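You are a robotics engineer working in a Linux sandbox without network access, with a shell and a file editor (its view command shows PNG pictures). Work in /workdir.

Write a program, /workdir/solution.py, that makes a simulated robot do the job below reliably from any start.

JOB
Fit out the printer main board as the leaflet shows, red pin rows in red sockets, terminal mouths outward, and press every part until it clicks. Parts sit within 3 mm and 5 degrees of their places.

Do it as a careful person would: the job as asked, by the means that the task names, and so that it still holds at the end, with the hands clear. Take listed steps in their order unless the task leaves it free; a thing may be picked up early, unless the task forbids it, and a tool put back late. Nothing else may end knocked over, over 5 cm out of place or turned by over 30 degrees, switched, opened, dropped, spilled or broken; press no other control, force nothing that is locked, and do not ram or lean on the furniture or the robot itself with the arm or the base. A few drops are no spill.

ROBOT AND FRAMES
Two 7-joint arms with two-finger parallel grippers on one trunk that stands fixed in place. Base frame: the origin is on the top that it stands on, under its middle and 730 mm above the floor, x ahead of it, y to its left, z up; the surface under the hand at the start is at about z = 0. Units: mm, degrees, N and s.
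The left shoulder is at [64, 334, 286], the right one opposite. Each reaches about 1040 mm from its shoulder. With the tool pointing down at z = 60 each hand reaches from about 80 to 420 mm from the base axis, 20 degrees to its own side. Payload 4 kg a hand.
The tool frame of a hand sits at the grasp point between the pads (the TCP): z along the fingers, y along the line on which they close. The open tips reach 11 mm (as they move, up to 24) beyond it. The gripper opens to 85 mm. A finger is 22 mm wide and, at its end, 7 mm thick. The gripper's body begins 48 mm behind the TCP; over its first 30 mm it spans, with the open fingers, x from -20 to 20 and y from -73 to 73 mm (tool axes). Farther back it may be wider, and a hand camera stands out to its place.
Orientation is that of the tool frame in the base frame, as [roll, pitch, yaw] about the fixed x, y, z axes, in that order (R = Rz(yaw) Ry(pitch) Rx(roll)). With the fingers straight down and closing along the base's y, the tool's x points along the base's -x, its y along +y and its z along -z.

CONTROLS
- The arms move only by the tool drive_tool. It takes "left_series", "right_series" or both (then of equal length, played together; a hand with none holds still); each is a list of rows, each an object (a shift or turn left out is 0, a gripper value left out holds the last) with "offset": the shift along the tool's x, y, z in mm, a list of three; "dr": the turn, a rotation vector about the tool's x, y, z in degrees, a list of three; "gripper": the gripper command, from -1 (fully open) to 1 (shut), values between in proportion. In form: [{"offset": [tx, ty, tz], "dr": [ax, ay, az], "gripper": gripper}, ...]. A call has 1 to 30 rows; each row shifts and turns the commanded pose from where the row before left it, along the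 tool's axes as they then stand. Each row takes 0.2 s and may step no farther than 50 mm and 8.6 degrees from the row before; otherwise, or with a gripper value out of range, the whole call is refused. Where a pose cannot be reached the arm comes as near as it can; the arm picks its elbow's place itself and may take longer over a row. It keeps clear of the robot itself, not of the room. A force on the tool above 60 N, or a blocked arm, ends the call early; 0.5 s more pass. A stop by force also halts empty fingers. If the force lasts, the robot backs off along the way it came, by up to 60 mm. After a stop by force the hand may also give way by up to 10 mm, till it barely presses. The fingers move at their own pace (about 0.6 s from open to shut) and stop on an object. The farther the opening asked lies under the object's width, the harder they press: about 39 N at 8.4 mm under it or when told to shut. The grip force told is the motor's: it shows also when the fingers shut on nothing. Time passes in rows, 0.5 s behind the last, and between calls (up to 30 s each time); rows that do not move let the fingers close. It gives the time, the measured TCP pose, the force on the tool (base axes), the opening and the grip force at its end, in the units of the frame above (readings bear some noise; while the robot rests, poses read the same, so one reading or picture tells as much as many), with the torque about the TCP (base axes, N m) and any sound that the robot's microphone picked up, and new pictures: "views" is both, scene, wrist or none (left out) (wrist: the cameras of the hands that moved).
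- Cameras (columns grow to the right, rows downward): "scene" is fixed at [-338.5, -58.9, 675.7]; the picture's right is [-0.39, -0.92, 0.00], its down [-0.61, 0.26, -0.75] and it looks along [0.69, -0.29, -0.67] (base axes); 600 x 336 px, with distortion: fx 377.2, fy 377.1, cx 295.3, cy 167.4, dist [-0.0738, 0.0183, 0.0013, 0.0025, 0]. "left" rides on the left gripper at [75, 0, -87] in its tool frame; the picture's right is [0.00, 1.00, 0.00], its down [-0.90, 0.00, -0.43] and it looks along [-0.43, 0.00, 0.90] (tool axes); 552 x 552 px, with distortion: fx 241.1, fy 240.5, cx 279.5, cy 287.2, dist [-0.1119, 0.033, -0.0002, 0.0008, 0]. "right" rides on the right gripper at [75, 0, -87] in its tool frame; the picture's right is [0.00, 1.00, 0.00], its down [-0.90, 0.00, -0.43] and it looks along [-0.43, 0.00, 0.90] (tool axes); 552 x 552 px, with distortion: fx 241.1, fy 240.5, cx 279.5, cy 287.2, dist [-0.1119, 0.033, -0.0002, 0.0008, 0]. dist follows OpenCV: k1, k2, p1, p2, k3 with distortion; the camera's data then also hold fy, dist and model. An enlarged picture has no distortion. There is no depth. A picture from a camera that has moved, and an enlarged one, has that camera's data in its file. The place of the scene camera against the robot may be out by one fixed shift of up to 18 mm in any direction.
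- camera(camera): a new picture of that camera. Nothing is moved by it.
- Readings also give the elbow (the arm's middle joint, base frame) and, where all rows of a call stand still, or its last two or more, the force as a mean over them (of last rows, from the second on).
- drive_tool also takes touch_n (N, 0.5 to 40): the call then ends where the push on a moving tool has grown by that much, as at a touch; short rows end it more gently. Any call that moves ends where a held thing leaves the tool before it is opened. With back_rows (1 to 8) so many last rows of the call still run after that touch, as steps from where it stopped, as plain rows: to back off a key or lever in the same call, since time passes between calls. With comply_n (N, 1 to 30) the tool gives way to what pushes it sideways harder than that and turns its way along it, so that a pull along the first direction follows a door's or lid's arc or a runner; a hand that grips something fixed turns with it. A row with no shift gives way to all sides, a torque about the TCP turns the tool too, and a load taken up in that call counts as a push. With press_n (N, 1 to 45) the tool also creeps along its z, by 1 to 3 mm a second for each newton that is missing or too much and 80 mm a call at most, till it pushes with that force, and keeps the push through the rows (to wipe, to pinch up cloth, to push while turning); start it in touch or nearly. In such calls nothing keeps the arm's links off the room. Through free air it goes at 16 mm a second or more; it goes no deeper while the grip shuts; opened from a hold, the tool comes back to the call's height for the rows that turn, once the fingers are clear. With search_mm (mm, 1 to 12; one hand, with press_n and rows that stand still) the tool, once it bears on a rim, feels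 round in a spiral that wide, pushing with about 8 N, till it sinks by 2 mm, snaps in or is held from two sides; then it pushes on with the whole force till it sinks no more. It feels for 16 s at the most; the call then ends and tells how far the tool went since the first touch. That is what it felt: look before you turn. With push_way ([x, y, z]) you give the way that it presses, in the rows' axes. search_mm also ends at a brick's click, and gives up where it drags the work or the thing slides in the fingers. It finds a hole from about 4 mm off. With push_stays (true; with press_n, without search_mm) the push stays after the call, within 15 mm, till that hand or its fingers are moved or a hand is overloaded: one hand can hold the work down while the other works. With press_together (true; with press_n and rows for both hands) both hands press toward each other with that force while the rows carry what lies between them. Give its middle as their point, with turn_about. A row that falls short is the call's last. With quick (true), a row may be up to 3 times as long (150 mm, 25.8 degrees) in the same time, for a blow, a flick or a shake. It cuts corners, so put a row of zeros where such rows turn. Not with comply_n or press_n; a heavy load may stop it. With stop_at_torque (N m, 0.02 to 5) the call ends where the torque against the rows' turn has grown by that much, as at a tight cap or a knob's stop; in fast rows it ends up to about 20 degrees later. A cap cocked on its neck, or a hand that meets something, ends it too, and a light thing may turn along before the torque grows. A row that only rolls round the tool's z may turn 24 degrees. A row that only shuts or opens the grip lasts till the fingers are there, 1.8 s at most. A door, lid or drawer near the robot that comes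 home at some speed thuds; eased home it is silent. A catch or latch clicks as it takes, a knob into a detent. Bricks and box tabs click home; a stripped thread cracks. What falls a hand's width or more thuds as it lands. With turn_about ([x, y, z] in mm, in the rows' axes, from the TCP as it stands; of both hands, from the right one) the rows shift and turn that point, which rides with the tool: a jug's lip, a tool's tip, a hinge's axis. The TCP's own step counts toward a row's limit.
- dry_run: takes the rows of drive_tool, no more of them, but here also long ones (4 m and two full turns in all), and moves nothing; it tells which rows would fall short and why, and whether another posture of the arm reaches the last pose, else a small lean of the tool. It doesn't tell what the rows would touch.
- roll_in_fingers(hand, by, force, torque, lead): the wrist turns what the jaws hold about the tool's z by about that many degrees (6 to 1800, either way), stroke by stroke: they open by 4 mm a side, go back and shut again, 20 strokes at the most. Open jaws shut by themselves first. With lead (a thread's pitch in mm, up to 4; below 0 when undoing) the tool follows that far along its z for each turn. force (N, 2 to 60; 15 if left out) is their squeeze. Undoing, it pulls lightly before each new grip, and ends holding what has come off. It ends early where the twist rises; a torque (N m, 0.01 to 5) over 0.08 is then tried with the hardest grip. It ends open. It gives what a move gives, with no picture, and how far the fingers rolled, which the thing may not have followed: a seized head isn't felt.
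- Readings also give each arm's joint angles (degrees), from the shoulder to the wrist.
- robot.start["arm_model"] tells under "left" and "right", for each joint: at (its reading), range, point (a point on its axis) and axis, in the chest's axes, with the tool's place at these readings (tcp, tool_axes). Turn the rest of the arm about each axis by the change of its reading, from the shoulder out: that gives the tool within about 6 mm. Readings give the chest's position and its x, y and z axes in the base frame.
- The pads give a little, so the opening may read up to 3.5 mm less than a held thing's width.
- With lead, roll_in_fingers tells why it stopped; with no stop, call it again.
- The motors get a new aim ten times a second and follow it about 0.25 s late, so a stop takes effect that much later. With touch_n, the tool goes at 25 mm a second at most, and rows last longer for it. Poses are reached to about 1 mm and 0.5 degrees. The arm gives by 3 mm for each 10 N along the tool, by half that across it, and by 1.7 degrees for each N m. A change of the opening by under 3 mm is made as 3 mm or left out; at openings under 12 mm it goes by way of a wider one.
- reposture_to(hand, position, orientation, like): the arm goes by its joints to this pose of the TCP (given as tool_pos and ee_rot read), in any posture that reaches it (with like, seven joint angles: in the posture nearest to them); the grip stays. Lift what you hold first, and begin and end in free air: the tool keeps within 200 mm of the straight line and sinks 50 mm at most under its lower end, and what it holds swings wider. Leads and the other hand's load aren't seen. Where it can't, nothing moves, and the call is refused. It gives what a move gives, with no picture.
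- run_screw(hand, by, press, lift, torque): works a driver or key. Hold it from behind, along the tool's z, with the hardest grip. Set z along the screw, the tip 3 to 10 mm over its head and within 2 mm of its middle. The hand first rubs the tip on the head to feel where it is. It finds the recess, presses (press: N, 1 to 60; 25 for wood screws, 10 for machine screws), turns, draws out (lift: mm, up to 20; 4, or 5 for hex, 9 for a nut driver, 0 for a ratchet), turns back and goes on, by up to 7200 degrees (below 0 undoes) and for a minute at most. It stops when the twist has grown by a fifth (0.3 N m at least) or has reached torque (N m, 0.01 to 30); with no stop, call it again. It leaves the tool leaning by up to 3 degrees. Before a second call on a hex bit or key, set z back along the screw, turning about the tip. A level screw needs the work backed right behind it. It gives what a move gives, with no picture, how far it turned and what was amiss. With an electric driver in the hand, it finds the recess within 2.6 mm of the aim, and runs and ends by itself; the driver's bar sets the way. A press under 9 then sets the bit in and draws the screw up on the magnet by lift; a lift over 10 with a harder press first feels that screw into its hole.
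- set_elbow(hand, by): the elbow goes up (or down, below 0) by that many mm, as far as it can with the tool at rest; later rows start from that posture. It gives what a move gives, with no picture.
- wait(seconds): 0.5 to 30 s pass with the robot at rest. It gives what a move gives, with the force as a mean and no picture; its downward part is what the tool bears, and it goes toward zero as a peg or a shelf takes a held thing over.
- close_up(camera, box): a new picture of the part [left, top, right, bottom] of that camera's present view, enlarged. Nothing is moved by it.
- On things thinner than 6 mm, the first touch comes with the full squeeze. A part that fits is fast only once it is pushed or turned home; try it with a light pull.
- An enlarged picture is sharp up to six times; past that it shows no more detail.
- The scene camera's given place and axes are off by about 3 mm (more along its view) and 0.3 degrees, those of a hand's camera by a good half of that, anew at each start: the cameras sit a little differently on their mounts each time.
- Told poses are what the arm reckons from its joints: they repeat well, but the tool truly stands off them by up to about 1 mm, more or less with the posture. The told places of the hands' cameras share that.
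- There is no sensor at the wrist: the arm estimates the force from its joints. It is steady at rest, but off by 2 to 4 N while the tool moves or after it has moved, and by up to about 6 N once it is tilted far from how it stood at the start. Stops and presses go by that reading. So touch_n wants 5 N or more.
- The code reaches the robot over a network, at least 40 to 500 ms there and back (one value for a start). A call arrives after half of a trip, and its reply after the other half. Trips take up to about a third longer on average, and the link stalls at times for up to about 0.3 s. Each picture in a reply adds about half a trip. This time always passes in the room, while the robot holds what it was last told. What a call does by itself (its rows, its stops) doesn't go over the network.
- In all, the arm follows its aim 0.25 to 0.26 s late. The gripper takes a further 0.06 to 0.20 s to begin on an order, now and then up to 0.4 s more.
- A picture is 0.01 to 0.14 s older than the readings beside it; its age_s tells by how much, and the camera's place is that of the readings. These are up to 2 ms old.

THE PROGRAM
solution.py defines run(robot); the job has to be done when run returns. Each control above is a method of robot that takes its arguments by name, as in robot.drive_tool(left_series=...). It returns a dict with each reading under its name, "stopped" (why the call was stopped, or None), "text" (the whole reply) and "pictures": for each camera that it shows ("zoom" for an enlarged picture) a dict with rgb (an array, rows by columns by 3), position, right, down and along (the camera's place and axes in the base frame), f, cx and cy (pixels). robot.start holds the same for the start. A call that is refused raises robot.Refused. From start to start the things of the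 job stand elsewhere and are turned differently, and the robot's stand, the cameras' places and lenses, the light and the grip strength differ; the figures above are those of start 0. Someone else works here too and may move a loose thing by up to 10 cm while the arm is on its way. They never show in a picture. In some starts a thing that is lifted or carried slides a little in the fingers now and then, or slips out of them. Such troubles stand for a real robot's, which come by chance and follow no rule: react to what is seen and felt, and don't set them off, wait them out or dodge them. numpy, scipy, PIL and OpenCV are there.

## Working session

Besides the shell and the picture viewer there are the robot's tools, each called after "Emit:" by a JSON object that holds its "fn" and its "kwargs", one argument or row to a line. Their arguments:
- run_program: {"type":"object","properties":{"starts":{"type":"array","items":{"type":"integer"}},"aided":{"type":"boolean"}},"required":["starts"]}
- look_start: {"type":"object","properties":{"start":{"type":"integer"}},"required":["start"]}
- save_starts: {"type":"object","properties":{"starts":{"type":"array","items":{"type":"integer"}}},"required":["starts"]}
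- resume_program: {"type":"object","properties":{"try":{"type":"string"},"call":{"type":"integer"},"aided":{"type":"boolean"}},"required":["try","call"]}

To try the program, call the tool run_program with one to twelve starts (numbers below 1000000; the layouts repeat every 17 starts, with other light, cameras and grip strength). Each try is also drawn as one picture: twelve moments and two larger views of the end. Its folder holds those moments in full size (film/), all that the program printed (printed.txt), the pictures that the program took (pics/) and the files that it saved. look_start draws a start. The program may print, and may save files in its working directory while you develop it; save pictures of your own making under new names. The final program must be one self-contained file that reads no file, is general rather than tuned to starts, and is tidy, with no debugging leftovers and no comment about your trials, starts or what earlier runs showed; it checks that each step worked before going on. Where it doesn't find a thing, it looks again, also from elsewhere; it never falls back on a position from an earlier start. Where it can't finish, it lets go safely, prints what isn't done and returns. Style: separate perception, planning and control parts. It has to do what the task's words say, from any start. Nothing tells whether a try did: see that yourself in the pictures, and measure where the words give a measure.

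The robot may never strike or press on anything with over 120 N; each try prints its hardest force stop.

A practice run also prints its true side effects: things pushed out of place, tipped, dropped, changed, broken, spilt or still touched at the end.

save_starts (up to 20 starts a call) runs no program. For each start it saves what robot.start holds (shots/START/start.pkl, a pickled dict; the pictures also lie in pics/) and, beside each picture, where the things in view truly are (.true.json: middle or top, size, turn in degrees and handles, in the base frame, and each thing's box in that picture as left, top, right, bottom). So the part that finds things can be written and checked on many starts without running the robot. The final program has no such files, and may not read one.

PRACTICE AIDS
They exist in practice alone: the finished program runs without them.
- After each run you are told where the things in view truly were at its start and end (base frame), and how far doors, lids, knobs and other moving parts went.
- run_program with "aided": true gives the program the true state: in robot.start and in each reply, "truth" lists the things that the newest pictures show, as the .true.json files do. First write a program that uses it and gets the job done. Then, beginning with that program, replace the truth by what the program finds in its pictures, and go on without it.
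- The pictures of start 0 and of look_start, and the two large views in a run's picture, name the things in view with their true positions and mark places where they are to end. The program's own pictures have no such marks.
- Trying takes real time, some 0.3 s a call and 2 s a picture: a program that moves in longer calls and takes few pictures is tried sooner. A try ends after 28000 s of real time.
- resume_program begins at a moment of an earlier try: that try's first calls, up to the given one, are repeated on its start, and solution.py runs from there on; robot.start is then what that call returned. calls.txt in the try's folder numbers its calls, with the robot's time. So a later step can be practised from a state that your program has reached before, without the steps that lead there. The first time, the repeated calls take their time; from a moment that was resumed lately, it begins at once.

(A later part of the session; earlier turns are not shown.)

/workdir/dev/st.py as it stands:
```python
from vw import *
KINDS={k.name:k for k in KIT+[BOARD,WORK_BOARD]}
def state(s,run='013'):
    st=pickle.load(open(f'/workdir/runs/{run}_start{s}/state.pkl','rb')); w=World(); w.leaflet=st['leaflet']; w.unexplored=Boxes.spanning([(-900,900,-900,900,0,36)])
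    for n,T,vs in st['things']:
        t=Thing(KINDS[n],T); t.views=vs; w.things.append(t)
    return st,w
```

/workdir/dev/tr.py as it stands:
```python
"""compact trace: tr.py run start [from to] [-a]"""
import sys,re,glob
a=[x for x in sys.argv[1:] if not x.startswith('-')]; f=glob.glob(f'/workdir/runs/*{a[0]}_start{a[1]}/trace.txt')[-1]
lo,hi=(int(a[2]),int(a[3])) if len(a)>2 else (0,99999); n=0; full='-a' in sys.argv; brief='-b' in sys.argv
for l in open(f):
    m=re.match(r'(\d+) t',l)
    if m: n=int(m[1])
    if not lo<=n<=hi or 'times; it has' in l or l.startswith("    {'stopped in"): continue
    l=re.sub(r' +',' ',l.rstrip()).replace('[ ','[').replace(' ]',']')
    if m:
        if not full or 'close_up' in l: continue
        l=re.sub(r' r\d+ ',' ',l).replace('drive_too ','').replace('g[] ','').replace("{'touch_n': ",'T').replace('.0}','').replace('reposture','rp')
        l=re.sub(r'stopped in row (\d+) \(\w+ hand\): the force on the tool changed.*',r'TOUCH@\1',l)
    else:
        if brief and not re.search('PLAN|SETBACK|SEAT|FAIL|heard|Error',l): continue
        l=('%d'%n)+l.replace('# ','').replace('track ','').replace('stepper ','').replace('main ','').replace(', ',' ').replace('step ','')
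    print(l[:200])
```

```bash
cd /workdir && python3 dev/tr.py 018 13 | cut -c1-150; python3 dev/tr.py 018 6 | cut -c1-150
```

```text
3 PLAN radio module radio module t0 l w26 s0 0>-0 [221 87] c12.7 [217. 88. 19.] 2s
7 radio module m 0.83 s 0.45 [-0.32 0.45 0.06] [0.1 0.7 -0.0] err [1.11 0.79 -0.37] tilt 1/0
14 radio module m 0.63 s 0.27 [0.28 -0.33 0.13] [0.1 -0.3 0.0] err [0.78 1.11 0.22] tilt 0/1
20 radio module m 0.83 s 0.47 [0.06 -0.13 0.03] [-0.0 0.4 -0.2] err [1.45 0.79 -0.4] tilt 0/0
20 PLAN radio module radio module t0 r w34 s23 23>23 board c6.8 [221. 86. 19.] 1s
28 radio module m 0.90 s 0.68 [-0.9 -0.34 0.02] [0.4 0.3 0.2] err [0.77 0.14 -0.38] tilt 1/0
34 radio module m 0.78 s 0.62 [-0.37 0.16 -0.02] [0.7 2.1 -0.2] err [0.3 0.93 0.23] tilt 7/7
34 board m 0.76 s 0.53 [-0.26 0.06 0.25] [0.1 -0.0 0.0] err [0.9 0.9 0.17] tilt 7/7
38 radio module m 0.79 s 0.64 [-0.46 0.06 0.01] [0.3 2.6 -0.3] err [1.16 0.82 0.33] tilt 6/8
38 board m 0.76 s 0.48 [0.44 -0.15 0.15] [-0.0 -0.3 0.2] err [1.01 0.6 0.3] tilt 7/7
38 rel [-0.6 -0.23 6.3] [-0.5 0.7 -0.3] aside 0.74
41 {'heard': 'snap'}
45 board m 0.81 s 0.54 [-0.15 -0.08 -0.06] [0.0 0.0 -0.1] err [0.85 0.62 0.23] tilt 7/7
45 radio module m 0.90 s 0.69 [-0.52 0.1 0.57] [0.1 1.3 -0.1] err [0.67 0.66 0.27] tilt 7/8
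45 rel [-0.85 0.18 1.22] [-0.4 2.4 -0.2] aside 0.93
45 rel [-0.85 0.18 1.22] [-0.4 2.4 -0.2] aside 0.93
45 SEAT radio module True
45 PLAN fan bridge fan bridge t0 l w48 s8 -8>-1 [201 87] c12.2 [185. -64. 25.] 2s
53 fan bridge m 0.92 s 0.75 [-0.45 -0.14 0.29] [-0.1 -0.3 -0.0] err [0.27 0.58 -0.22] tilt 0/0
60 fan bridge m 0.97 s 0.73 [-0.06 0.17 -0.1] [-0.4 0.1 0.1] err [0.65 1. 0.47] tilt 6/6
66 fan bridge m 0.97 s 0.83 [-0.5 -0.71 0.38] [0.1 0.1 0.2] err [1.26 0.53 -0.11] tilt 0/0
66 PLAN fan bridge fan bridge t0 r w48 s8 7>10 board c5.2 [201. 86. 17.] 1s
74 fan bridge m 0.97 s 0.91 [0.58 -0.24 -0.34] [0.1 0.1 -0.1] err [1.12 -0.09 -0.46] tilt 0/0
81 fan bridge m 0.88 s 0.75 [-0.01 0.0 -0.08] [-0.0 -0.1 0.2] err [0.45 0.17 -0.63] tilt 7/7
81 board m 0.76 s 0.50 [0.16 -0.28 0.06] [0.0 0.2 -0.1] err [0.86 0.2 0.26] tilt 7/7
85 fan bridge m 0.88 s 0.73 [-0.02 0.04 -0.05] [-0.1 -0.0 0.2] err [0.92 0.5 -0.12] tilt 7/7
85 board m 0.69 s 0.41 [-0.31 0.02 -0.23] [0.4 0.1 0.3] err [0.59 0.26 0.01] tilt 7/7
85 rel [0.11 -0.07 2.01] [0.5 0.1 -0.4] aside 0.72
86 {'heard': 'snap'}
90 board m 0.79 s 0.56 [-0.01 -0.26 0.07] [-0.6 -0.0 -0.4] err [0.57 0.3 0.09] tilt 7/7
90 fan bridge m 0.89 s 0.87 [0.02 -0.19 0.14] [0.1 -0.2 -0.0] err [1.33 -0.47 -0.22] tilt 7/7
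90 rel [-0.05 -0.01 1.07] [-0.1 -0.0 0.0] aside 0.09
90 rel [-0.05 -0.01 1.07] [-0.1 -0.0 0.0] aside 0.09
90 SEAT fan bridge True
90 PLAN fan fan t0 r w40 s8 -8>-10 ridge c4.7 [469. -54. 19.] 3s
94 fan m 0.95 s 0.90 [0.55 0.15 -0.06] [0.5 -0.1 -0.1] err [0.7 0.21 -0.18] tilt 1/0
101 fan m 0.64 s 0.67 [0.04 -0.16 0.09] [0.1 0.3 -0.1] err [1.08 0.61 0.08] tilt 7/7
101 fan bridge m 0.93 s 0.94 [0.25 -0.11 0.6] [-0.1 0.1 -0.0] err [1.2 0.85 -0.67] tilt 7/7
105 fan m 0.72 s 0.77 [-0.0 -0.3 -0.0] [-0.1 0.3 -0.0] err [1.27 0.56 -0.65] tilt 7/7
105 fan bridge m 0.99 s 0.95 [0.37 -0.19 -0.05] [0.2 -0.1 0.0] err [1.07 0.24 -0.7] tilt 7/7
105 rel [-0.06 -0.07 1.73] [0.1 0.5 0.0] aside 0.10
106 {'heard': 'snap'}
110 fan bridge m 0.99 s 0.96 [-0.26 0.16 0.09] [-0.2 0.1 -0.0] err [1.13 -0.06 -0.63] tilt 7/7
110 fan m 0.75 s 0.85 [-0.32 0.19 -0.04] [0.7 -0.2 -0.1] err [0.67 0.16 0.24] tilt 7/7
110 rel [-0.01 0.32 0.53] [0.7 -0.1 0.0] aside 0.34
110 rel [-0.01 0.32 0.53] [0.7 -0.1 0.0] aside 0.34
110 SEAT fan True
4 PLAN red fuse red fuse t87 r w19 s82 4>-2 [589 16] c21.0 [532. 32. 14.] 1s
9 red fuse m 0.99 s 0.83 [-0.13 0.06 0.59] [0.5 0.7 0.2] err [-0.68 0.17 0.18] tilt 87/87
15 red fuse m 0.83 s 0.58 [-0.16 0.44 0.16] [2.1 -0.2 -0.3] err [-1.59 0.66 -0.42] tilt 83/80
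21 red fuse m 0.98 s 0.87 [0.29 0.09 0.41] [0.7 0.4 0.4] err [-1.11 1.12 0.17] tilt 87/87
21 PLAN red fuse red fuse t87 l w19 s30 57>-30 board c11.3 [581. 20. 14.] 0s
28 red fuse m 1.00 s 0.96 [0.01 0.14 -2.42] [-0.3 -0.1 -0.5] err [-0.25 -1.16 0.25] tilt 87/87
36 red fuse m 0.96 s 0.88 [0.11 0.01 -0.22] [0.7 -0.4 -0.0] err [-0.94 -1.73 -0.33] tilt 1/0
36 board m 0.71 s 0.54 [1.11 0.07 0.21] [0.1 0.0 0.1] err [-0.08 -0.78 -0.29] tilt 0/0
40 red fuse m 0.68 s 0.58 [0.08 -0.85 -0.15] [-2.5 -0.3 -0.1] err [-0.9 -1.96 0.35] tilt 3/2
40 board m 0.63 s 0.45 [0.01 -0.11 0.08] [0.0 -0.0 -0.0] err [-0.16 -0.87 -0.21] tilt 0/0
40 rel [-0.39 -1.25 4.25] [-3.4 -0.1 -0.0] aside 1.32
42 red fuse m 0.93 s 0.83 [0.11 -0.5 -0.09] [-1.9 -0.6 -0.0] err [-1.24 -1.07 -0.04] tilt 2/1
42 board m 0.50 s 0.09 FAIL [0.37 0.5 0.14] [1.9 -0.7 0.3] err [-2.38 -4.15 -18.09] tilt 2/22
42 SETBACK the board is not where it was
52 SETBACK the board is not where it was
59 rec board 3 [363. 9. 39.] m 0.83 s 0.57 True err [-0.11 -1.16 -0.19] tilt 0/0
65 rec red fuse 2 [578. 22. 16.] m 0.99 s 0.90 True err [0.32 -1.17 0.15] tilt 87/87
65 PLAN red fuse red fuse t87 l w19 s45 42>-45 board c14.8 [581. 21. 14.] 0s
69 red fuse m 0.99 s 0.91 [0.18 0.12 -0.17] [1.1 -0.0 -0.1] err [0.21 -1.39 0.1] tilt 88/87
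76 red fuse m 0.90 s 0.81 [-0.03 0.38 -0.01] [6.0 0.1 -0.0] err [-0.93 -1.75 -0.71] tilt 7/0
76 board m 0.62 s 0.51 [-0.03 -0.21 -0.24] [-0.1 0.0 0.0] err [-0.27 -1.22 -0.43] tilt 0/0
80 red fuse m 0.37 s 0.53 [0.01 0.45 -0.04] [5.9 -0.3 0.0] err [-1.13 -1.69 -0.61] tilt 1/7
80 board m 0.58 s 0.43 [-0.21 -0.37 -0.27] [0.0 -0.0 -0.1] err [-0.71 -1.21 -0.69] tilt 0/0
80 rel [0.78 0.18 4.79] [-0.5 -0.5 0.2] aside 0.81
83 {'the left forearm leant on something up to 8 N': '' 'heard': 'snap'}
87 board m 0.61 s 0.48 [-0.04 1.31 0.32] [0.1 -0.0 -0.3] err [-0.63 -1.53 -0.37] tilt 0/0
87 red fuse m 0.91 s 0.66 [-0.13 -0.41 0.26] [-0.3 0.4 0.2] err [-0.94 -0.98 -0.39] tilt 0/0
87 rel [0.3 -0.63 0.71] [-0.6 0.1 0.6] aside 0.80
87 rel [0.3 -0.63 0.71] [-0.6 0.1 0.6] aside 0.80
87 SEAT red fuse True
87 PLAN yellow fuse yellow fuse t87 r w19 s82 4>-2 [574 27] c31.2 [363. 121. 2.] 2s
95 yellow fuse m 0.93 s 0.68 [-0.45 0.01 0.07] [0.1 0.5 -0.1] err [-0.81 -0.23 0.18] tilt 87/87
101 yellow fuse m 0.88 s 0.65 [-0.08 -0.19 0.17] [-0.2 0.1 0.6] err [-1.56 -1.23 0.11] tilt 81/81
107 yellow fuse m 0.99 s 0.86 [-0.03 0.09 -0.08] [0.1 0.5 0.3] err [-1.05 -1.06 0.24] tilt 87/87
107 PLAN yellow fuse yellow fuse t87 r w19 s23 64>-23 stand c18.8 [581. 20. 14.] 0s
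111 yellow fuse m 0.99 s 0.78 [-0.23 0.04 -0.33] [-0.3 0.1 -0.5] err [-1.27 -0.73 0.32] tilt 86/87
118 yellow fuse m 0.94 s 0.82 [0.33 0.04 -0.16] [2.7 -1.5 0.1] err [-0.42 0.95 0.49] tilt 3/2
118 fuse stand m 0.81 s 0.66 [-0.95 -0.08 0.03] [-0.0 0.0 -0.2]
121 yellow fuse m 0.00 s 0.00 FAIL [0.0 0.0 0.0] [0.0 0.0 -0.0] err [-33.42 11.01 19.72] tilt 3/180
121 SETBACK the yellow fuse is not in the fingers as it should be
125 SETBACK the yellow fuse is not in the fingers as it should be
132 rec yellow fuse 2 [565. 84. 16.] m 0.85 s 0.62 True err [-1.72 -0.19 -0.43] tilt 180/180
132 PLAN yellow fuse yellow fuse t180 r ROUGH tl0 w20 s180 -0>-0 [561 -20] c34.9 [565. 83. 22.] 1s
135 yellow fuse m 0.84 s 0.59 [-0.51 0.41 -0.1] [-1.2 0.7 -0.1] err [-1.49 0.5 -0.32] tilt 179/180
146 yellow fuse m 0.19 s 0.13 FAIL [0.2 0.05 2.36] [-0.3 -1.2 -0.9] err [-1.29 3.4 0.1] tilt 86/180
146 SETBACK the yellow fuse is not where it was
146 SETBACK the yellow fuse is not where it was
152 rec yellow fuse 2 [561. -20. 16.] m 0.83 s 0.62 True err [-0.51 0.49 -0.31] tilt 180/180
152 PLAN yellow fuse yellow fuse t180 r w19 s158 -22>59 [589 56] c35.0 [561. -21. 22.] 1s
154 yellow fuse m 0.97 s 0.73 [0.01 1.12 -0.11] [-0.1 -0.1 0.1] err [-0.77 1.59 -0.2] tilt 180/180
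161 yellow fuse m 0.95 s 0.75 [-0.07 -0.23 -0.14] [-1.7 -0.3 -0.1] err [-1.38 0.47 -1.18] tilt 100/99
167 yellow fuse m 0.98 s 0.82 [-0.27 -0.13 -0.97] [-0.1 0.1 -0.8] err [-1.22 -0.29 0.22] tilt 87/87
167 PLAN yellow fuse yellow fuse t87 r w19 s30 57>-30 stand c20.1 [582. 60. 14.] 0s
171 yellow fuse m 0.99 s 0.93 [1.0 0.14 1.18] [0.4 -0.7 -0.0] err [-0.78 1.12 0.23] tilt 86/87
176 SETBACK the right arm refused a move: it found no way there; nothing moved
178 {'stopped (right hand)': 'the held thing left the tool; the commanded pose is now the measured one'}
178 SETBACK the right arm stopped on its way: stopped (right hand): the held thing left the tool; the commanded pose is now the measured one
180 SETBACK the right arm refused a move: it found no way there; nothing moved
188 rec yellow fuse 2 [570. 68. 30.] m 0.59 s 0.07 True err [-59.81 -42.68 57.81] tilt 70/87
203 SETBACK no yellow fuse shows
213 SETBACK no free way for the left arm
225 SETBACK no free way for the left arm
236 SETBACK no free way for the left arm
248 SETBACK no free way for the left arm
248 SEAT yellow fuse False
```

```bash
cd /workdir && python3 dev/tr.py 018 6 36 42 -a | cut -c1-150;  python3 dev/tr.py 018 6 76 87 -a | cut -c1-150; python3 dev/tr.py 018 6 111 125 -a | cut -c1-250; python3 dev/tr.py 018 6 171 184 -a | cut -c1-250; grep -h "leant\|knock\|thud" runs/018*/texts.txt | sort | uniq -c; cd dev; python3 kp.py 018 6 '36:red!' '40:red!' '42:red!' '118:yel!' 118:fuse '121:yel!'
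```

```text
36 red fuse m 0.96 s 0.88 [0.11 0.01 -0.22] [0.7 -0.4 -0.0] err [-0.94 -1.73 -0.33] tilt 1/0
36 board m 0.71 s 0.54 [1.11 0.07 0.21] [0.1 0.0 0.1] err [-0.08 -0.78 -0.29] tilt 0/0
37 t82.3 l 1 rows [0.42 1.22 -0.12] T9 -> p[260.9 -244. 83.6] F[1.8 1.8 1.6] gap 19.4
38 t83.9 l 3 rows [5.84 0.08 9.79] T9 -> p[260.8 -244.4 72.4] F[0.5 0.5 2.2] gap 19.4
39 t89.1 l 26 rows [13.1 0.18 21.99] T6 -> p[260.4 -244. 58.] F[1.2 1.7 1.6] gap 19.4 TOUCH@21
40 red fuse m 0.68 s 0.58 [0.08 -0.85 -0.15] [-2.5 -0.3 -0.1] err [-0.9 -1.96 0.35] tilt 3/2
40 board m 0.63 s 0.45 [0.01 -0.11 0.08] [0.0 -0.0 -0.0] err [-0.16 -0.87 -0.21] tilt 0/0
40 rel [-0.39 -1.25 4.25] [-3.4 -0.1 -0.0] aside 1.32
41 t91.7 l 4 rows [-13.33 -0.18 -22.38] -> p[260.9 -243.5 85.1] F[3.7 2.2 -4.2] gap 19.4
42 red fuse m 0.93 s 0.83 [0.11 -0.5 -0.09] [-1.9 -0.6 -0.0] err [-1.24 -1.07 -0.04] tilt 2/1
42 board m 0.50 s 0.09 FAIL [0.37 0.5 0.14] [1.9 -0.7 0.3] err [-2.38 -4.15 -18.09] tilt 2/22
42 SETBACK the board is not where it was
76 red fuse m 0.90 s 0.81 [-0.03 0.38 -0.01] [6.0 0.1 -0.0] err [-0.93 -1.75 -0.71] tilt 7/0
76 board m 0.62 s 0.51 [-0.03 -0.21 -0.24] [-0.1 0.0 0.0] err [-0.27 -1.22 -0.43] tilt 0/0
77 t176.9 l 2 rows [3.56 -0.04 -0.21] T9 -> p[274.8 -279.9 76.8] F[1.3 0.6 2.3] gap 19.4
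78 t178.4 l 3 rows [8.9 -0.01 7.12] T9 -> p[275. -279.2 64.9] F[3. 1.7 2.6] gap 19.4
79 t183.1 l 26 rows [19.99 -0.03 16.] T6 -> p[275.6 -279.8 51.6] F[2.9 1.4 3.8] gap 19.4 TOUCH@19
80 red fuse m 0.37 s 0.53 [0.01 0.45 -0.04] [5.9 -0.3 0.0] err [-1.13 -1.69 -0.61] tilt 1/7
80 board m 0.58 s 0.43 [-0.21 -0.37 -0.27] [0.0 -0.0 -0.1] err [-0.71 -1.21 -0.69] tilt 0/0
80 rel [0.78 0.18 4.79] [-0.5 -0.5 0.2] aside 0.81
81 t185.6 l 3 rows [4.68 -0.01 3.75] -> p[275.8 -279.8 51.4] F[1.9 4.1 11.3] gap 19.4
82 t187.2 l 3 rows [4.68 -0.01 3.75] -> p[275.9 -279.9 51.2] F[1.4 7.9 17.6] gap 19.4
83 t188.7 l 3 rows [4.68 -0.01 3.75] -> p[275.7 -280.5 46.9] F[2.2 8.2 21.4] gap 19.4
83 {'the left forearm leant on something up to 8 N': '' 'heard': 'snap'}
84 t190.6 l 5 rows [-10.39 0.01 -8.31] -> p[276. -279.2 47.3] F[2.2 -0.1 3.] gap 19.4
85 t192.5 l 1 rows [0 0 0] g[0.38] -> p[276. -279.2 47.2] F[2.8 1. 3.1] gap 25.8
86 t194.4 l 5 rows [-25.28 0.04 -20.23] -> p[275.9 -278.9 79.2] F[2.8 4.3 0.8] gap 25.8
87 board m 0.61 s 0.48 [-0.04 1.31 0.32] [0.1 -0.0 -0.3] err [-0.63 -1.53 -0.37] tilt 0/0
87 red fuse m 0.91 s 0.66 [-0.13 -0.41 0.26] [-0.3 0.4 0.2] err [-0.94 -0.98 -0.39] tilt 0/0
87 rel [0.3 -0.63 0.71] [-0.6 0.1 0.6] aside 0.80
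87 rel [0.3 -0.63 0.71] [-0.6 0.1 0.6] aside 0.80
87 SEAT red fuse True
87 PLAN yellow fuse yellow fuse t87 r w19 s82 4>-2 [574 27] c31.2 [363. 121. 2.] 2s
111 yellow fuse m 0.99 s 0.78 [-0.23 0.04 -0.33] [-0.3 0.1 -0.5] err [-1.27 -0.73 0.32] tilt 86/87
112 t261.2 r 1 rows [0.37 -0.09 0.27] T9 -> p[425.5 -418.3 73.] F[-1.6 -0.3 1.4] gap 25.8
113 t264.1 r 10 rows [-35.9 0.37 17.64] T9 -> p[425. -418.2 32.4] F[-0.3 -2.4 0.1] gap 25.8
114 t265.5 r 1 rows [0 0 0] g[1.0] -> p[425. -418.4 32.8] F[-0.5 -2.3 1.1] gap 19.4
115 t267.4 r 5 rows [35.71 -0.37 -17.55] -> p[425.2 -417.6 72.3] F[-0.9 -2.2 1.4] gap 19.4
116 t274.4 rp r -> p[418. -360.9 89.9] F[-1.7 0.2 0.9] gap 19.4
117 t277.3 rp r -> p[415.8 -341.5 85.4] F[-1.4 -2.2 0.5] gap 19.4
118 yellow fuse m 0.94 s 0.82 [0.33 0.04 -0.16] [2.7 -1.5 0.1] err [-0.42 0.95 0.49] tilt 3/2
118 fuse stand m 0.81 s 0.66 [-0.95 -0.08 0.03] [-0.0 0.0 -0.2]
119 t279.2 r 1 rows [1.19 1.57 0.01] T9 -> p[413.4 -340.5 85.3] F[-0.1 -0.3 2.4] gap 19.4
120 t281.2 r 6 rows [9.07 0.56 19.37] T9 -> p[413.7 -341.5 63.5] F[-0.3 -1.2 2.3] gap 0.0 stopped in row 6 (right hand): the held thing left the tool; the commanded pose is now the measured one
121 yellow fuse m 0.00 s 0.00 FAIL [0.0 0.0 0.0] [0.0 0.0 -0.0] err [-33.42 11.01 19.72] tilt 3/180
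121 SETBACK the yellow fuse is not in the fingers as it should be
122 t283.4 r 3 rows [-9.28 -0.57 -19.8] -> p[413.5 -341.5 85.5] F[-1.3 -1.5 1.] gap 0.0
123 t284.5 r 1 rows [0 0 0] g[1.0] -> p[413.3 -341.5 85.1] F[-1.3 -1.5 1.] gap 0.0
124 t285.6 r 1 rows [0 0 0] g[1.0] -> p[413.3 -341.6 85.1] F[-1.4 -1.4 0.9] gap 0.0
125 t286.9 r 1 rows [0 0 0] g[0.84] -> p[413.3 -341.5 85.1] F[-1.3 -1.5 0.9] gap 8.0
125 SETBACK the yellow fuse is not in the fingers as it should be
171 yellow fuse m 0.99 s 0.93 [1.0 0.14 1.18] [0.4 -0.7 -0.0] err [-0.78 1.12 0.23] tilt 86/87
172 t405.7 r 1 rows [-0.46 -0.58 -0.89] T9 -> p[446.9 -349.1 75.4] F[-0.8 -0.5 0.3] gap 25.1
173 t408.6 r 10 rows [-33.29 0.04 22.18] T9 -> p[447.3 -349.2 35.9] F[-0.9 -3.2 1.9] gap 25.1
174 t410.0 r 1 rows [0 0 0] g[1.0] -> p[447.3 -349.1 36.1] F[-1. -3.1 2.2] gap 19.4
175 t412.0 r 5 rows [33.18 -0.04 -22.1] -> p[446.7 -348.9 75.7] F[-0.6 1.1 2.8] gap 19.4
176 t415.2 rp r -> p[429.4 -346.7 120.1] F[-0.4 -1.1 0.4] gap 19.4
176 SETBACK the right arm refused a move: it found no way there; nothing moved
177 t416.8 r 1 rows [0 0 0] g[1.0] -> p[429.4 -346.2 119.7] F[0.3 -0.8 -0.1] gap 19.4
178 t418.8 rp r -> p[439.1 -351.2 109.8] F[0. -0.2 0.5] gap 0.0 stopped (right hand): the held thing left the tool; the commanded pose is now the measured one
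178 {'stopped (right hand)': 'the held thing left the tool; the commanded pose is now the measured one'}
178 SETBACK the right arm stopped on its way: stopped (right hand): the held thing left the tool; the commanded pose is now the measured one
179 t419.9 r 1 rows [0 0 0] g[1.0] -> p[439.2 -351.5 109.6] F[-0.2 -1. -0.4] gap 0.0
180 t421.7 r 1 rows [0 0 0] g[0.84] -> p[439.2 -351.5 109.5] F[-0.2 -1. -0.4] gap 8.0
180 SETBACK the right arm refused a move: it found no way there; nothing moved
181 t425.9 rp r -> p[433. -285.8 175.4] F[0.1 -3. 0.8] gap 8.0
183 t431.9 rp r -> p[473. -436.8 219.6] F[1.3 0.4 1.] gap 8.0
      1 the left forearm leant on something, up to 8 N
```

```bash
cd /workdir; wc -l src/*.py dev/*.py; cat src/00_head.py src/05_boxes.py src/10_robot.py src/12_parts.py
```

```text
    95 src/00_head.py
    88 src/05_boxes.py
    79 src/07_shape.py
    67 src/10_robot.py
   133 src/12_parts.py
    99 src/20_view.py
   306 src/25_fit.py
   223 src/27_find.py
   113 src/30_world.py
    70 src/40_kin.py
   189 src/45_motion.py
    50 src/47_sight.py
   182 src/50_grips.py
   300 src/55_plan.py
   163 src/60_arm.py
    74 src/65_crew.py
   150 src/70_scout.py
   199 src/80_handler.py
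    77 src/90_job.py
     4 dev/build.py
    59 dev/cat0.py
    40 dev/collect.py
    11 dev/dbg.py
    23 dev/dim2.py
    68 dev/dims.py
     6 dev/ed.py
    48 dev/explore.py
    26 dev/fake.py
    43 dev/go.py
    34 dev/kp.py
  2657 dev/lib.py
    46 dev/log.py
    20 dev/m_board.py
    20 dev/m_board2.py
    26 dev/m_board3.py
    43 dev/m_parts.py
    23 dev/m_parts2.py
    19 dev/mkworld.py
     8 dev/rep0.py
    10 dev/see0.py
    19 dev/sheet.py
     7 dev/st.py
     8 dev/t1.py
     7 dev/t10.py
     8 dev/t11.py
    41 dev/t12.py
    24 dev/t13.py
    15 dev/t14.py
    12 dev/t2.py
     7 dev/t3.py
     8 dev/t4.py
    11 dev/t5.py
     7 dev/t6.py
    22 dev/t7.py
    20 dev/t8.py
    25 dev/t9.py
    21 dev/t_board.py
    29 dev/t_col.py
    10 dev/t_leads.py
     8 dev/t_leaf.py
    11 dev/t_park.py
    34 dev/t_plan.py
    18 dev/t_surv.py
    17 dev/tr.py
    82 dev/util.py
    46 dev/vw.py
  6408 total
"""Fit out the printer main board as its leaflet shows."""
import contextlib
import functools
import heapq
import itertools

import cv2
import numpy as np
from scipy.spatial.transform import Rotation

# ======================================================================
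# Geometry
# ======================================================================

X, Y, Z = np.eye(3)


def unit(v):
    v = np.asarray(v, float)
    return v / np.maximum(np.linalg.norm(v, axis=-1, keepdims=True), 1e-12)


def turn(axis, degrees):
    """Rotation matrix about an axis."""
    return Rotation.from_rotvec(unit(axis) * np.radians(degrees)).as_matrix()


def turns(index, radians):
    """Stack of rotation matrices about one coordinate axis."""
    c, s = np.cos(radians), np.sin(radians)
    a, b = (index + 1) % 3, (index + 2) % 3
    R = np.zeros(np.shape(radians) + (3, 3))
    R[..., index, index] = 1
    R[..., a, a], R[..., a, b], R[..., b, a], R[..., b, b] = c, -s, s, c
    return R


def frame(R=None, p=(0, 0, 0)):
    """Homogeneous transform from a rotation and a place."""
    T = np.eye(4)
    if R is not None:
        T[:3, :3] = R
    T[:3, 3] = p
    return T


def shift(x=0.0, y=0.0, z=0.0):
    return frame(p=(x, y, z))


def inverse(T):
    return frame(T[:3, :3].T, -T[:3, :3].T @ T[:3, 3])


def apply(T, points):
    return np.asarray(points, float) @ T[:3, :3].T + T[:3, 3]


def moved(T, by):
    """The pose T, shifted in the base frame."""
    return frame(T[:3, :3], T[:3, 3] + by)


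def angle_between(Ta, Tb):
    c = (np.trace(Ta[:3, :3].T @ Tb[:3, :3]) - 1) / 2
    return float(np.degrees(np.arccos(np.clip(c, -1, 1))))


def distance_between(Ta, Tb):
    return float(np.linalg.norm(Ta[:3, 3] - Tb[:3, 3]))


def blend(Ta, Tb, share):
    """The pose a share of the way from Ta to Tb."""
    vec = Rotation.from_matrix(Ta[:3, :3].T @ Tb[:3, :3]).as_rotvec()
    R = Ta[:3, :3] @ Rotation.from_rotvec(vec * share).as_matrix()
    return frame(R, Ta[:3, 3] + (Tb[:3, 3] - Ta[:3, 3]) * share)


def aligning(a, b):
    """The least rotation that takes direction a to direction b."""
    a, b = unit(a), unit(b)
    axis = np.cross(a, b)
    if np.linalg.norm(axis) < 1e-9:
        if a @ b > 0:
            return np.eye(3)
        axis = np.cross(a, X if abs(a[0]) < 0.9 else Y)
    return turn(axis, np.degrees(np.arccos(np.clip(a @ b, -1, 1))))


def pointing_down(yaw, lean=0.0):
    """Tool orientation: fingers down, camera toward the yaw, leaning about the closing line."""
    return turn(Z, yaw) @ turn(X, 180) @ turn(Y, lean)


class Boxes:
    """A set of oriented boxes: middles, rotations and half sizes."""

    def __init__(self, middle=(), rotation=(), half=()):
        self.middle = np.asarray(middle, float).reshape(-1, 3)
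        self.rotation = np.asarray(rotation, float).reshape(-1, 3, 3)
        self.half = np.asarray(half, float).reshape(-1, 3)

    @classmethod
    def spanning(cls, spans):
        """From rows of (x0, x1, y0, y1, z0, z1)."""
        s = np.sort(np.asarray(spans, float).reshape(-1, 3, 2), axis=2)
        return cls(s.mean(axis=2), np.tile(np.eye(3), (len(s), 1, 1)), (s[:, :, 1] - s[:, :, 0]) / 2)

    @classmethod
    def column(cls, x, y, radius, z0, z1):
        """Four crossed boxes that cover an upright cylinder."""
        half = [radius, radius * np.sin(np.pi / 8), (z1 - z0) / 2]
        return cls([[x, y, (z0 + z1) / 2]] * 4, turns(2, np.arange(4) * np.pi / 4), [half] * 4)

    def __len__(self):
        return len(self.middle)

    def __add__(self, other):
        return Boxes(np.vstack([self.middle, other.middle]), np.vstack([self.rotation, other.rotation]),
                     np.vstack([self.half, other.half]))

    def __getitem__(self, which):
        return Boxes(self.middle[which], self.rotation[which], self.half[which])

    def at(self, T):
        """The boxes carried to a pose, or to each of a stack of poses."""
        T = np.asarray(T).reshape(-1, 1, 4, 4)
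        R = T[..., :3, :3]
        middle = (R @ self.middle[..., None])[..., 0] + T[..., :3, 3]
        return Boxes(middle, R @ self.rotation, np.tile(self.half, (len(T), 1)))

    def grown(self, by):
        return Boxes(self.middle, self.rotation, self.half + by)

    def corners(self):
        signs = np.array(list(itertools.product((-1, 1), repeat=3)))
        local = signs[None] * self.half[:, None]
        return (local @ self.rotation.transpose(0, 2, 1) + self.middle[:, None]).reshape(-1, 3)

    def distances(self, points):
        """Distance of each point to each box (zero inside)."""
        points = np.reshape(points, (-1, 3))
        local = (points[None] - self.middle[:, None]) @ self.rotation
        return np.linalg.norm(np.maximum(np.abs(local) - self.half[:, None], 0), axis=2).T

    def clearances(self, other, far=20.0):
        """For each of these boxes, its least gap to the others (below 0 if they overlap), up to far."""
        result = np.full(len(self), float(far))
        if not len(other) or not len(self):
            return result
        reach = np.linalg.norm(self.half, axis=1)
        i, j = np.nonzero(other.distances(self.middle) < reach[:, None] + far)
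        if not len(i):
            return result
        back = self.rotation[i].transpose(0, 2, 1)
        R = back @ other.rotation[j]
        t = (back @ (other.middle[j] - self.middle[i])[..., None])[..., 0]
        a, b, size = self.half[i], other.half[j], np.abs(R)
        gap = np.maximum((np.abs(t) - a - (size @ b[..., None])[..., 0]).max(axis=1),
                         (np.abs(t[:, None] @ R) - a[:, None] @ size - b[:, None])[:, 0].max(axis=1))
        n, p = [1, 2, 0], [2, 0, 1]
        cross = (np.abs(t[:, p, None] * R[:, n] - t[:, n, None] * R[:, p])
                 - a[:, n, None] * size[:, p] - a[:, p, None] * size[:, n]
                 - b[:, None, n] * size[:, :, p] - b[:, None, p] * size[:, :, n])
        length = np.sqrt(np.maximum(1 - R ** 2, 0))
        cross = np.where(length > 0.02, cross / np.maximum(length, 0.02), -np.inf)
        np.minimum.at(result, i, np.maximum(gap, cross.max(axis=(1, 2))))
        return result

    def entries(self, origin, directions):
        """Where rays origin + t * direction enter each box: t (inf if they miss), rays by boxes."""
        start = ((origin - self.middle)[:, None] @ self.rotation)
        way = directions[None] @ self.rotation
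        with np.errstate(divide="ignore", invalid="ignore"):
            step = 1 / np.where(np.abs(way) < 1e-9, 1e-9, way)
        centre, spread = -start * step, np.abs(step) * self.half[:, None]
        near, far = centre - spread, centre + spread
        near = np.maximum(np.maximum(near[..., 0], near[..., 1]), near[..., 2])
        far = np.minimum(np.minimum(far[..., 0], far[..., 1]), far[..., 2])
        return np.where((near < far) & (near > 0), near, np.inf).T


# ======================================================================
# What is known beforehand: the robot and its cell
# ======================================================================

HANDS = ("left", "right")
FULL_OPENING = 85.0
PAD_HALF_WIDTH, PAD_LENGTH, PAD_THICKNESS = 11.0, 37.5, 7.5
CAMERA_MOUNT = frame(np.array([[0, 1, 0], [-0.9026, 0, -0.4305], [-0.4305, 0, 0.9026]]).T, (75, 0, -87.4))
BENCH = frame(turn(Z, -45))        # x runs along the wall behind the bench, y toward it
WALL_CLEAR_TO = 415.0              # the whiteboard's tray stands out to here
LEAFLET_CLEAR_AT = 295.0           # open fingers pass over the leaflet's top here
SURVEY_HEIGHT = 335.0              # the hands are well above anything on the bench here
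PARKED = {"left": frame(pointing_down(225), (250, 150, 350)), "right": frame(pointing_down(135), (260, -660, 340))}


def on_bench(u, v, z):
    return apply(BENCH, np.stack(np.broadcast_arrays(u, v, z), axis=-1))


def tip_reach(opening):
    """How far the finger tips lie beyond the TCP; the fingers swing on an arc."""
    return np.sqrt(57.15 ** 2 - (opening / 2 - 4.9) ** 2) - 32.5


def both_sides(spans):
    return spans + [(x0, x1, -y0, -y1, z0, z1) for x0, x1, y0, y1, z0, z1 in spans]


def pad_boxes(narrow, wide=None):
    """The space the pads sweep between two openings, in the tool frame."""
    wide = narrow if wide is None else wide
    tip = max(tip_reach(narrow), tip_reach(wide))
    return Boxes.spanning(both_sides([(-PAD_HALF_WIDTH, PAD_HALF_WIDTH, narrow / 2, wide / 2 + PAD_THICKNESS,
                                       tip_reach(wide) - PAD_LENGTH, tip)]))


def finger_boxes(narrow, wide=None):
    wide = narrow if wide is None else wide
    tip, inner, outer = tip_reach(narrow), narrow / 2, wide / 2
    return pad_boxes(narrow, wide) + Boxes.spanning(both_sides([
        (-7.5, 7.5, inner + 7, outer + 13.5, tip - 40, tip - 6.5),
        (-14.5, 14.5, inner, outer + 20, tip - 62, tip_reach(wide) - 36),
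        (-14.5, 14.5, inner, outer + 33, tip - 62, tip_reach(wide) - 43)]))


HAND_BODY = Boxes.spanning([
    (-20, 20, -56, 56, -75, -37), (-20, 20, -73, 73, -100, -50),
    (-38, 38, -27, 27, -260, -98), (-27, 27, -38, 38, -260, -98),
    (-56, -30, -14, 14, -123, -81), (63, 100, -15, 15, -118, -80),
    (30, 80, -46, 46, -172, -105)]).grown(4)
HAND_BALLS = np.array([(0, 0, -235, 45), (20, 0, -160, 68), (0, 0, -85, 75), (82, 0, -98, 28), (0, 0, -15, 50)], float)


def hand_boxes(narrow, wide=None):
    return finger_boxes(narrow, wide) + HAND_BODY


def cell_boxes():
    """The wall, the shelf on it with its brace, the next bench and the trunk."""
    wall = Boxes.spanning([(-1500, 1500, WALL_CLEAR_TO, 900, -100, 1500), (-1500, -295, 80, 900, 735, 1500),
                           (-1500, -335, 140, 900, 600, 735), (-1500, -335, -320, 900, -100, 350)]).at(BENCH)
    pole = Boxes.spanning([(-24, 24, -24, 24, 0, 660), (-70, 90, -90, 90, 620, 800)])
    trunk = (Boxes.column(0, 0, 50, 0, 80) + Boxes.spanning([(-100, 80, -32, 32, 76, 112)])
             + pole.at(frame(turn(Y, -14), (0, 0, 100))))
    return wall + trunk.grown(5)


# ======================================================================
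# What is known beforehand: the kit and the leaflet's steps
# ======================================================================

ANY_WAY = np.array([aligning(Z, way) @ turn(Z, spin) for way in spread_directions(130) for spin in range(0, 360, 18)])
UPRIGHT = np.array([turn(Z, spin) for spin in range(0, 360, 4)])


class Kind:
    """A kind of thing: how it looks, the room it takes, and the sides (their normals) it can lie on.

    Its origin is in the middle of its underside. Its body may be gripped, its pins may not. It looks much the
    same when turned about z by a multiple of the period; twins are the other poses that it can be mistaken in.
    Finger tips press it home on the middle of its top, unless it has other press points.
    """

    def __init__(self, name, shape, body, pins=(), marks=(), period=360, twins=(), rests=(Z,), ways=ANY_WAY, press_points=None):
        self.name, self.shape, self.marks = name, shape, marks
        self.body, self.solid = Boxes.spanning(body), Boxes.spanning(list(body) + list(pins))
        self.alike = [turn(Z, angle) for angle in range(0, 360, period)]
        self.twins, self.rests, self.ways = twins, rests, ways
        self.press_points = press_points or [shape.high * Z]


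def span(length, width, z0, z1, x=0.0, y=0.0):
    return x - length / 2, x + length / 2, y - width / 2, y + width / 2, z0, z1


def half_turn(axis, z=0.0):
    return shift(z=z) @ frame(turn(axis, 180)) @ shift(z=-z)


def pin_rows(apart):
    """The two rows of pins under a module, the red one toward -x."""
    pieces = []
    for colour, x in ((RED, -apart / 2), (BLACK, apart / 2)):
        pieces += [(colour, *span(2.4, 20.25, 6, 8.5, x)), (colour, *span(2.4, 20.25, 10.1, 10.2, x))]
        pieces += [(GOLD, *span(0.64, 0.64, 0, 11.45, x, (i - 3.5) * 2.54)) for i in range(8)]
    return pieces


def fuse(name, colour):
    pieces = [(colour, *span(18.4, 3.8, 6.6, 16.6)), (colour, *span(18.8, 5.2, 16.6, 18.9))]
    pieces += [(GREY, *span(5.35, 0.6, 0, 6.6, x)) for x in (-4.62, 4.62)]
    return Kind(name, Shape(pieces), [span(18.9, 4.2, 6.6, 16.6), span(19, 5.4, 16.6, 19)], [span(14.6, 0.7, 0, 6.6)],
                (colour,), 180, [half_turn(X, 12.75)], [turn(X, 86.6) @ Z, turn(X, -86.6) @ Z])


def terminal(name, colour, ways):
    """A terminal block, its mouths toward -y."""
    length, places = ways * 5.08 + 3.66, (np.arange(ways) - (ways - 1) / 2) * 5.08
    pieces = [(colour, *span(length, 12.65, 6.85, 20.5)), (colour, *span(length - 1.7, 9, 0, 6.85))]
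    mouths = [(BLACK, *span(3.2, 0.2, 10.8, 15.5, x, -6.33)) for x in places]
    screws = [(GREY, *span(3, 3, 20.5, 21, x)) for x in places]
    return Kind(name, Shape(pieces + mouths, screws), [span(length - 1.7, 9, 0, 7), span(length + 0.2, 13, 7, 21)], [],
                (colour,), 180, [half_turn(Z)], [Z, Y, -Y, X, -X, -Z])


def pocket_rim(outer, inner, z0, z1):
    """The four walls between an outer and an inner length and width."""
    (x, y), (dx, dy) = np.add(outer, inner) / 4, np.subtract(outer, inner) / 2
    return [wall for side in (-1, 1) for wall in (span(dx, outer[1], z0, z1, x=side * x), span(outer[0], dy, z0, z1, y=side * y))]


DRIVER = Kind("stepper driver",
              Shape(pin_rows(12.7) + [(WHITE, *span(15.1, 20.25, 8.5, 10.1)), (BLUE, *span(9.1, 12.95, 10.1, 22))]),
              [span(15.24, 20.32, 6, 10.1), span(9.1, 13, 10.1, 22)], [span(13.4, 18.5, 0, 11.5)],
              (BLUE, RED), rests=[Z, turn(Y, 104.4) @ Z, turn(Y, -104.4) @ Z, turn(X, 107.1) @ Z, turn(X, -107.1) @ Z, -Z])
RADIO = Kind("radio module",
             Shape(pin_rows(22.86) + [(NAVY, *span(25.7, 33.75, 8.5, 10.1)), (GREY, *span(13.9, 16.9, 10.1, 13.15, y=-0.5))]),
             [span(25.4, 20.32, 6, 8.5), span(25.7, 34, 8.5, 10.1), span(14, 18, 10.1, 13.2)], [span(23.5, 18.5, 0, 11.5)],
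             (NAVY,), rests=[Z, turn(Y, 82.6) @ Z, turn(Y, -82.6) @ Z, -Z])
RED_FUSE, YELLOW_FUSE = fuse("red fuse", RED), fuse("yellow fuse", YELLOW)
GREEN_TERMINAL, ORANGE_TERMINAL = terminal("green terminal", LIME, 4), terminal("orange terminal", ORANGE, 2)
BRIDGE = Kind("fan bridge",
              Shape([(ORANGE, *piece) for piece in [span(164, 47.9, 0, 4.8)] + pocket_rim((46.9, 46.9), (42, 42), 4.8, 9)],
                    [(GREY, *span(28, 28, -0.02, 4.82))], spacing=2),
              [span(164, 48, 0, 5)] + pocket_rim((47, 47), (41, 41), 5, 9), [], (ORANGE,), 180, ways=UPRIGHT,
              press_points=[(-55, 0, 5), (55, 0, 5)])
FAN = Kind("fan", Shape([(BLACK, *span(39.8, 39.8, 0, 13.7))], [(WHITE, *span(12, 12, 13, 13.75))], spacing=1.5),
           [span(40, 40, 0, 14)], [], (BLACK,), 90, [half_turn(X, 6.85)], [Z, X, -X, Y, -Y, -Z])

DRIVER_PLACES = [(x, 24) for x in (-48, -24, 0, 24, 48)]
RADIO_PLACE, FUSE_PLACES, GREEN_PLACE, ORANGE_PLACE = (-47, -26), [(-5, -19), (22, -19)], (8, -40), (52, -34)
POSTS = [(-75.5, 24), (75.5, 24)]


def main_board():
    sockets = [(colour, *span(4.1, 21.7, 10, 18.5, x + side * apart / 2, y))
               for (x, y), apart in [(place, 12.7) for place in DRIVER_PLACES] + [(RADIO_PLACE, 22.86)]
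               for colour, side in ((RED, -1), (BLACK, 1))]
    sockets += [(BLACK, *span(20.5, 6.8, 10, 18, *place)) for place in FUSE_PLACES]
    sockets += [(LIME, *span(26.2, 12.85, 10, 18, *GREEN_PLACE)), (ORANGE, *span(16.1, 12.85, 10, 18, *ORANGE_PLACE))]
    stripes = [(colour, *span(20.3, 2.8, 10, 10.1, x, y - 5.3)) for colour, (x, y) in zip((RED, YELLOW), FUSE_PLACES)]
    posts = [span(*size, *place) for place in POSTS for size in ((12, 12, 6, 43), (6.2, 6.2, 43, 53))]
    base, card, capacitors = span(164, 108, 0, 6), span(138, 98, 6, 10), span(104, 7, 10, 17.5, y=43)
    shape = Shape(sockets + stripes + [(GREEN, *card)], [(GREY, *piece) for piece in posts + [base]], 1.5, 1500)
    return Kind("main board", shape, [piece[1:] for piece in sockets] + posts + [base, card, capacitors],
                marks=(RED,), ways=UPRIGHT)


BOARD = main_board()
LEAFLET_SIZE, LEAFLET_LEAN = (420, 306), 30
WORK_BOARD_SIZE = (520, 220, 12)
WORK_BOARD_PIECES = [span(*WORK_BOARD_SIZE[:2], 0, 12)] + [span(10, 58, 12, 21.5, x, -70) for x in (-211, -121)]
WORK_BOARD = Kind("work board", Shape([(GREY, *piece) for piece in WORK_BOARD_PIECES], spacing=20), WORK_BOARD_PIECES)
STAND = Kind("fuse stand", Shape([(GREY, *wall) for wall in pocket_rim((21.4, 7.8), (16.6, 3), 0, 8)],
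                                 [(BLACK, *span(15, 1.4, 0, 7.1)), (GREY, *span(16.6, 3, 0, 7))]), [span(21.4, 7.8, 0, 8)])
STAND_PLACES = [(129, 69.3, 12), (184, 69.3, 12)]       # on the work board


class Seat:
    """Where a kind of part goes on its carrier, how deep it sinks in, and the turns that are all the same.

    The tool may slant from the part's axis by so many degrees as it puts the part in, and so many snaps tell that it is home.
    """

    def __init__(self, kind, carrier, place, depth, period=360, slant=30, snaps=1):
        self.kind, self.carrier, self.depth, self.slant, self.snaps = kind, carrier, depth, slant, snaps
        self.poses = [frame(turn(Z, angle), place) for angle in range(0, 360, period)]


STEPS = ([Seat(DRIVER, BOARD, (*place, 12.5), 6) for place in DRIVER_PLACES]
         + [Seat(RADIO, BOARD, (*RADIO_PLACE, 12.5), 6)]
         + [Seat(kind, BOARD, (*place, 11.4), 6.6, 180, 55) for kind, place in zip((RED_FUSE, YELLOW_FUSE), FUSE_PLACES)]
         + [Seat(GREEN_TERMINAL, BOARD, (*GREEN_PLACE, 11.1), 6.9), Seat(ORANGE_TERMINAL, BOARD, (*ORANGE_PLACE, 11.1), 6.9),
            Seat(BRIDGE, BOARD, (0, 24, 43), 10, 180), Seat(FAN, BRIDGE, (0, 0, 5), 4, 90)])
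KIT = [seat.kind for seat in STEPS]
IN_STAND = {kind: Seat(kind, STAND, (0, 0, 1.4), 6.6, 180, 55, 0) for kind in (RED_FUSE, YELLOW_FUSE)}
CUES = {NAVY: [DRIVER, RADIO], ORANGE: [BRIDGE, ORANGE_TERMINAL], YELLOW: [YELLOW_FUSE], LIME: [GREEN_TERMINAL],
        BLACK: [FAN], RED: [RED_FUSE, DRIVER, RADIO]}
```

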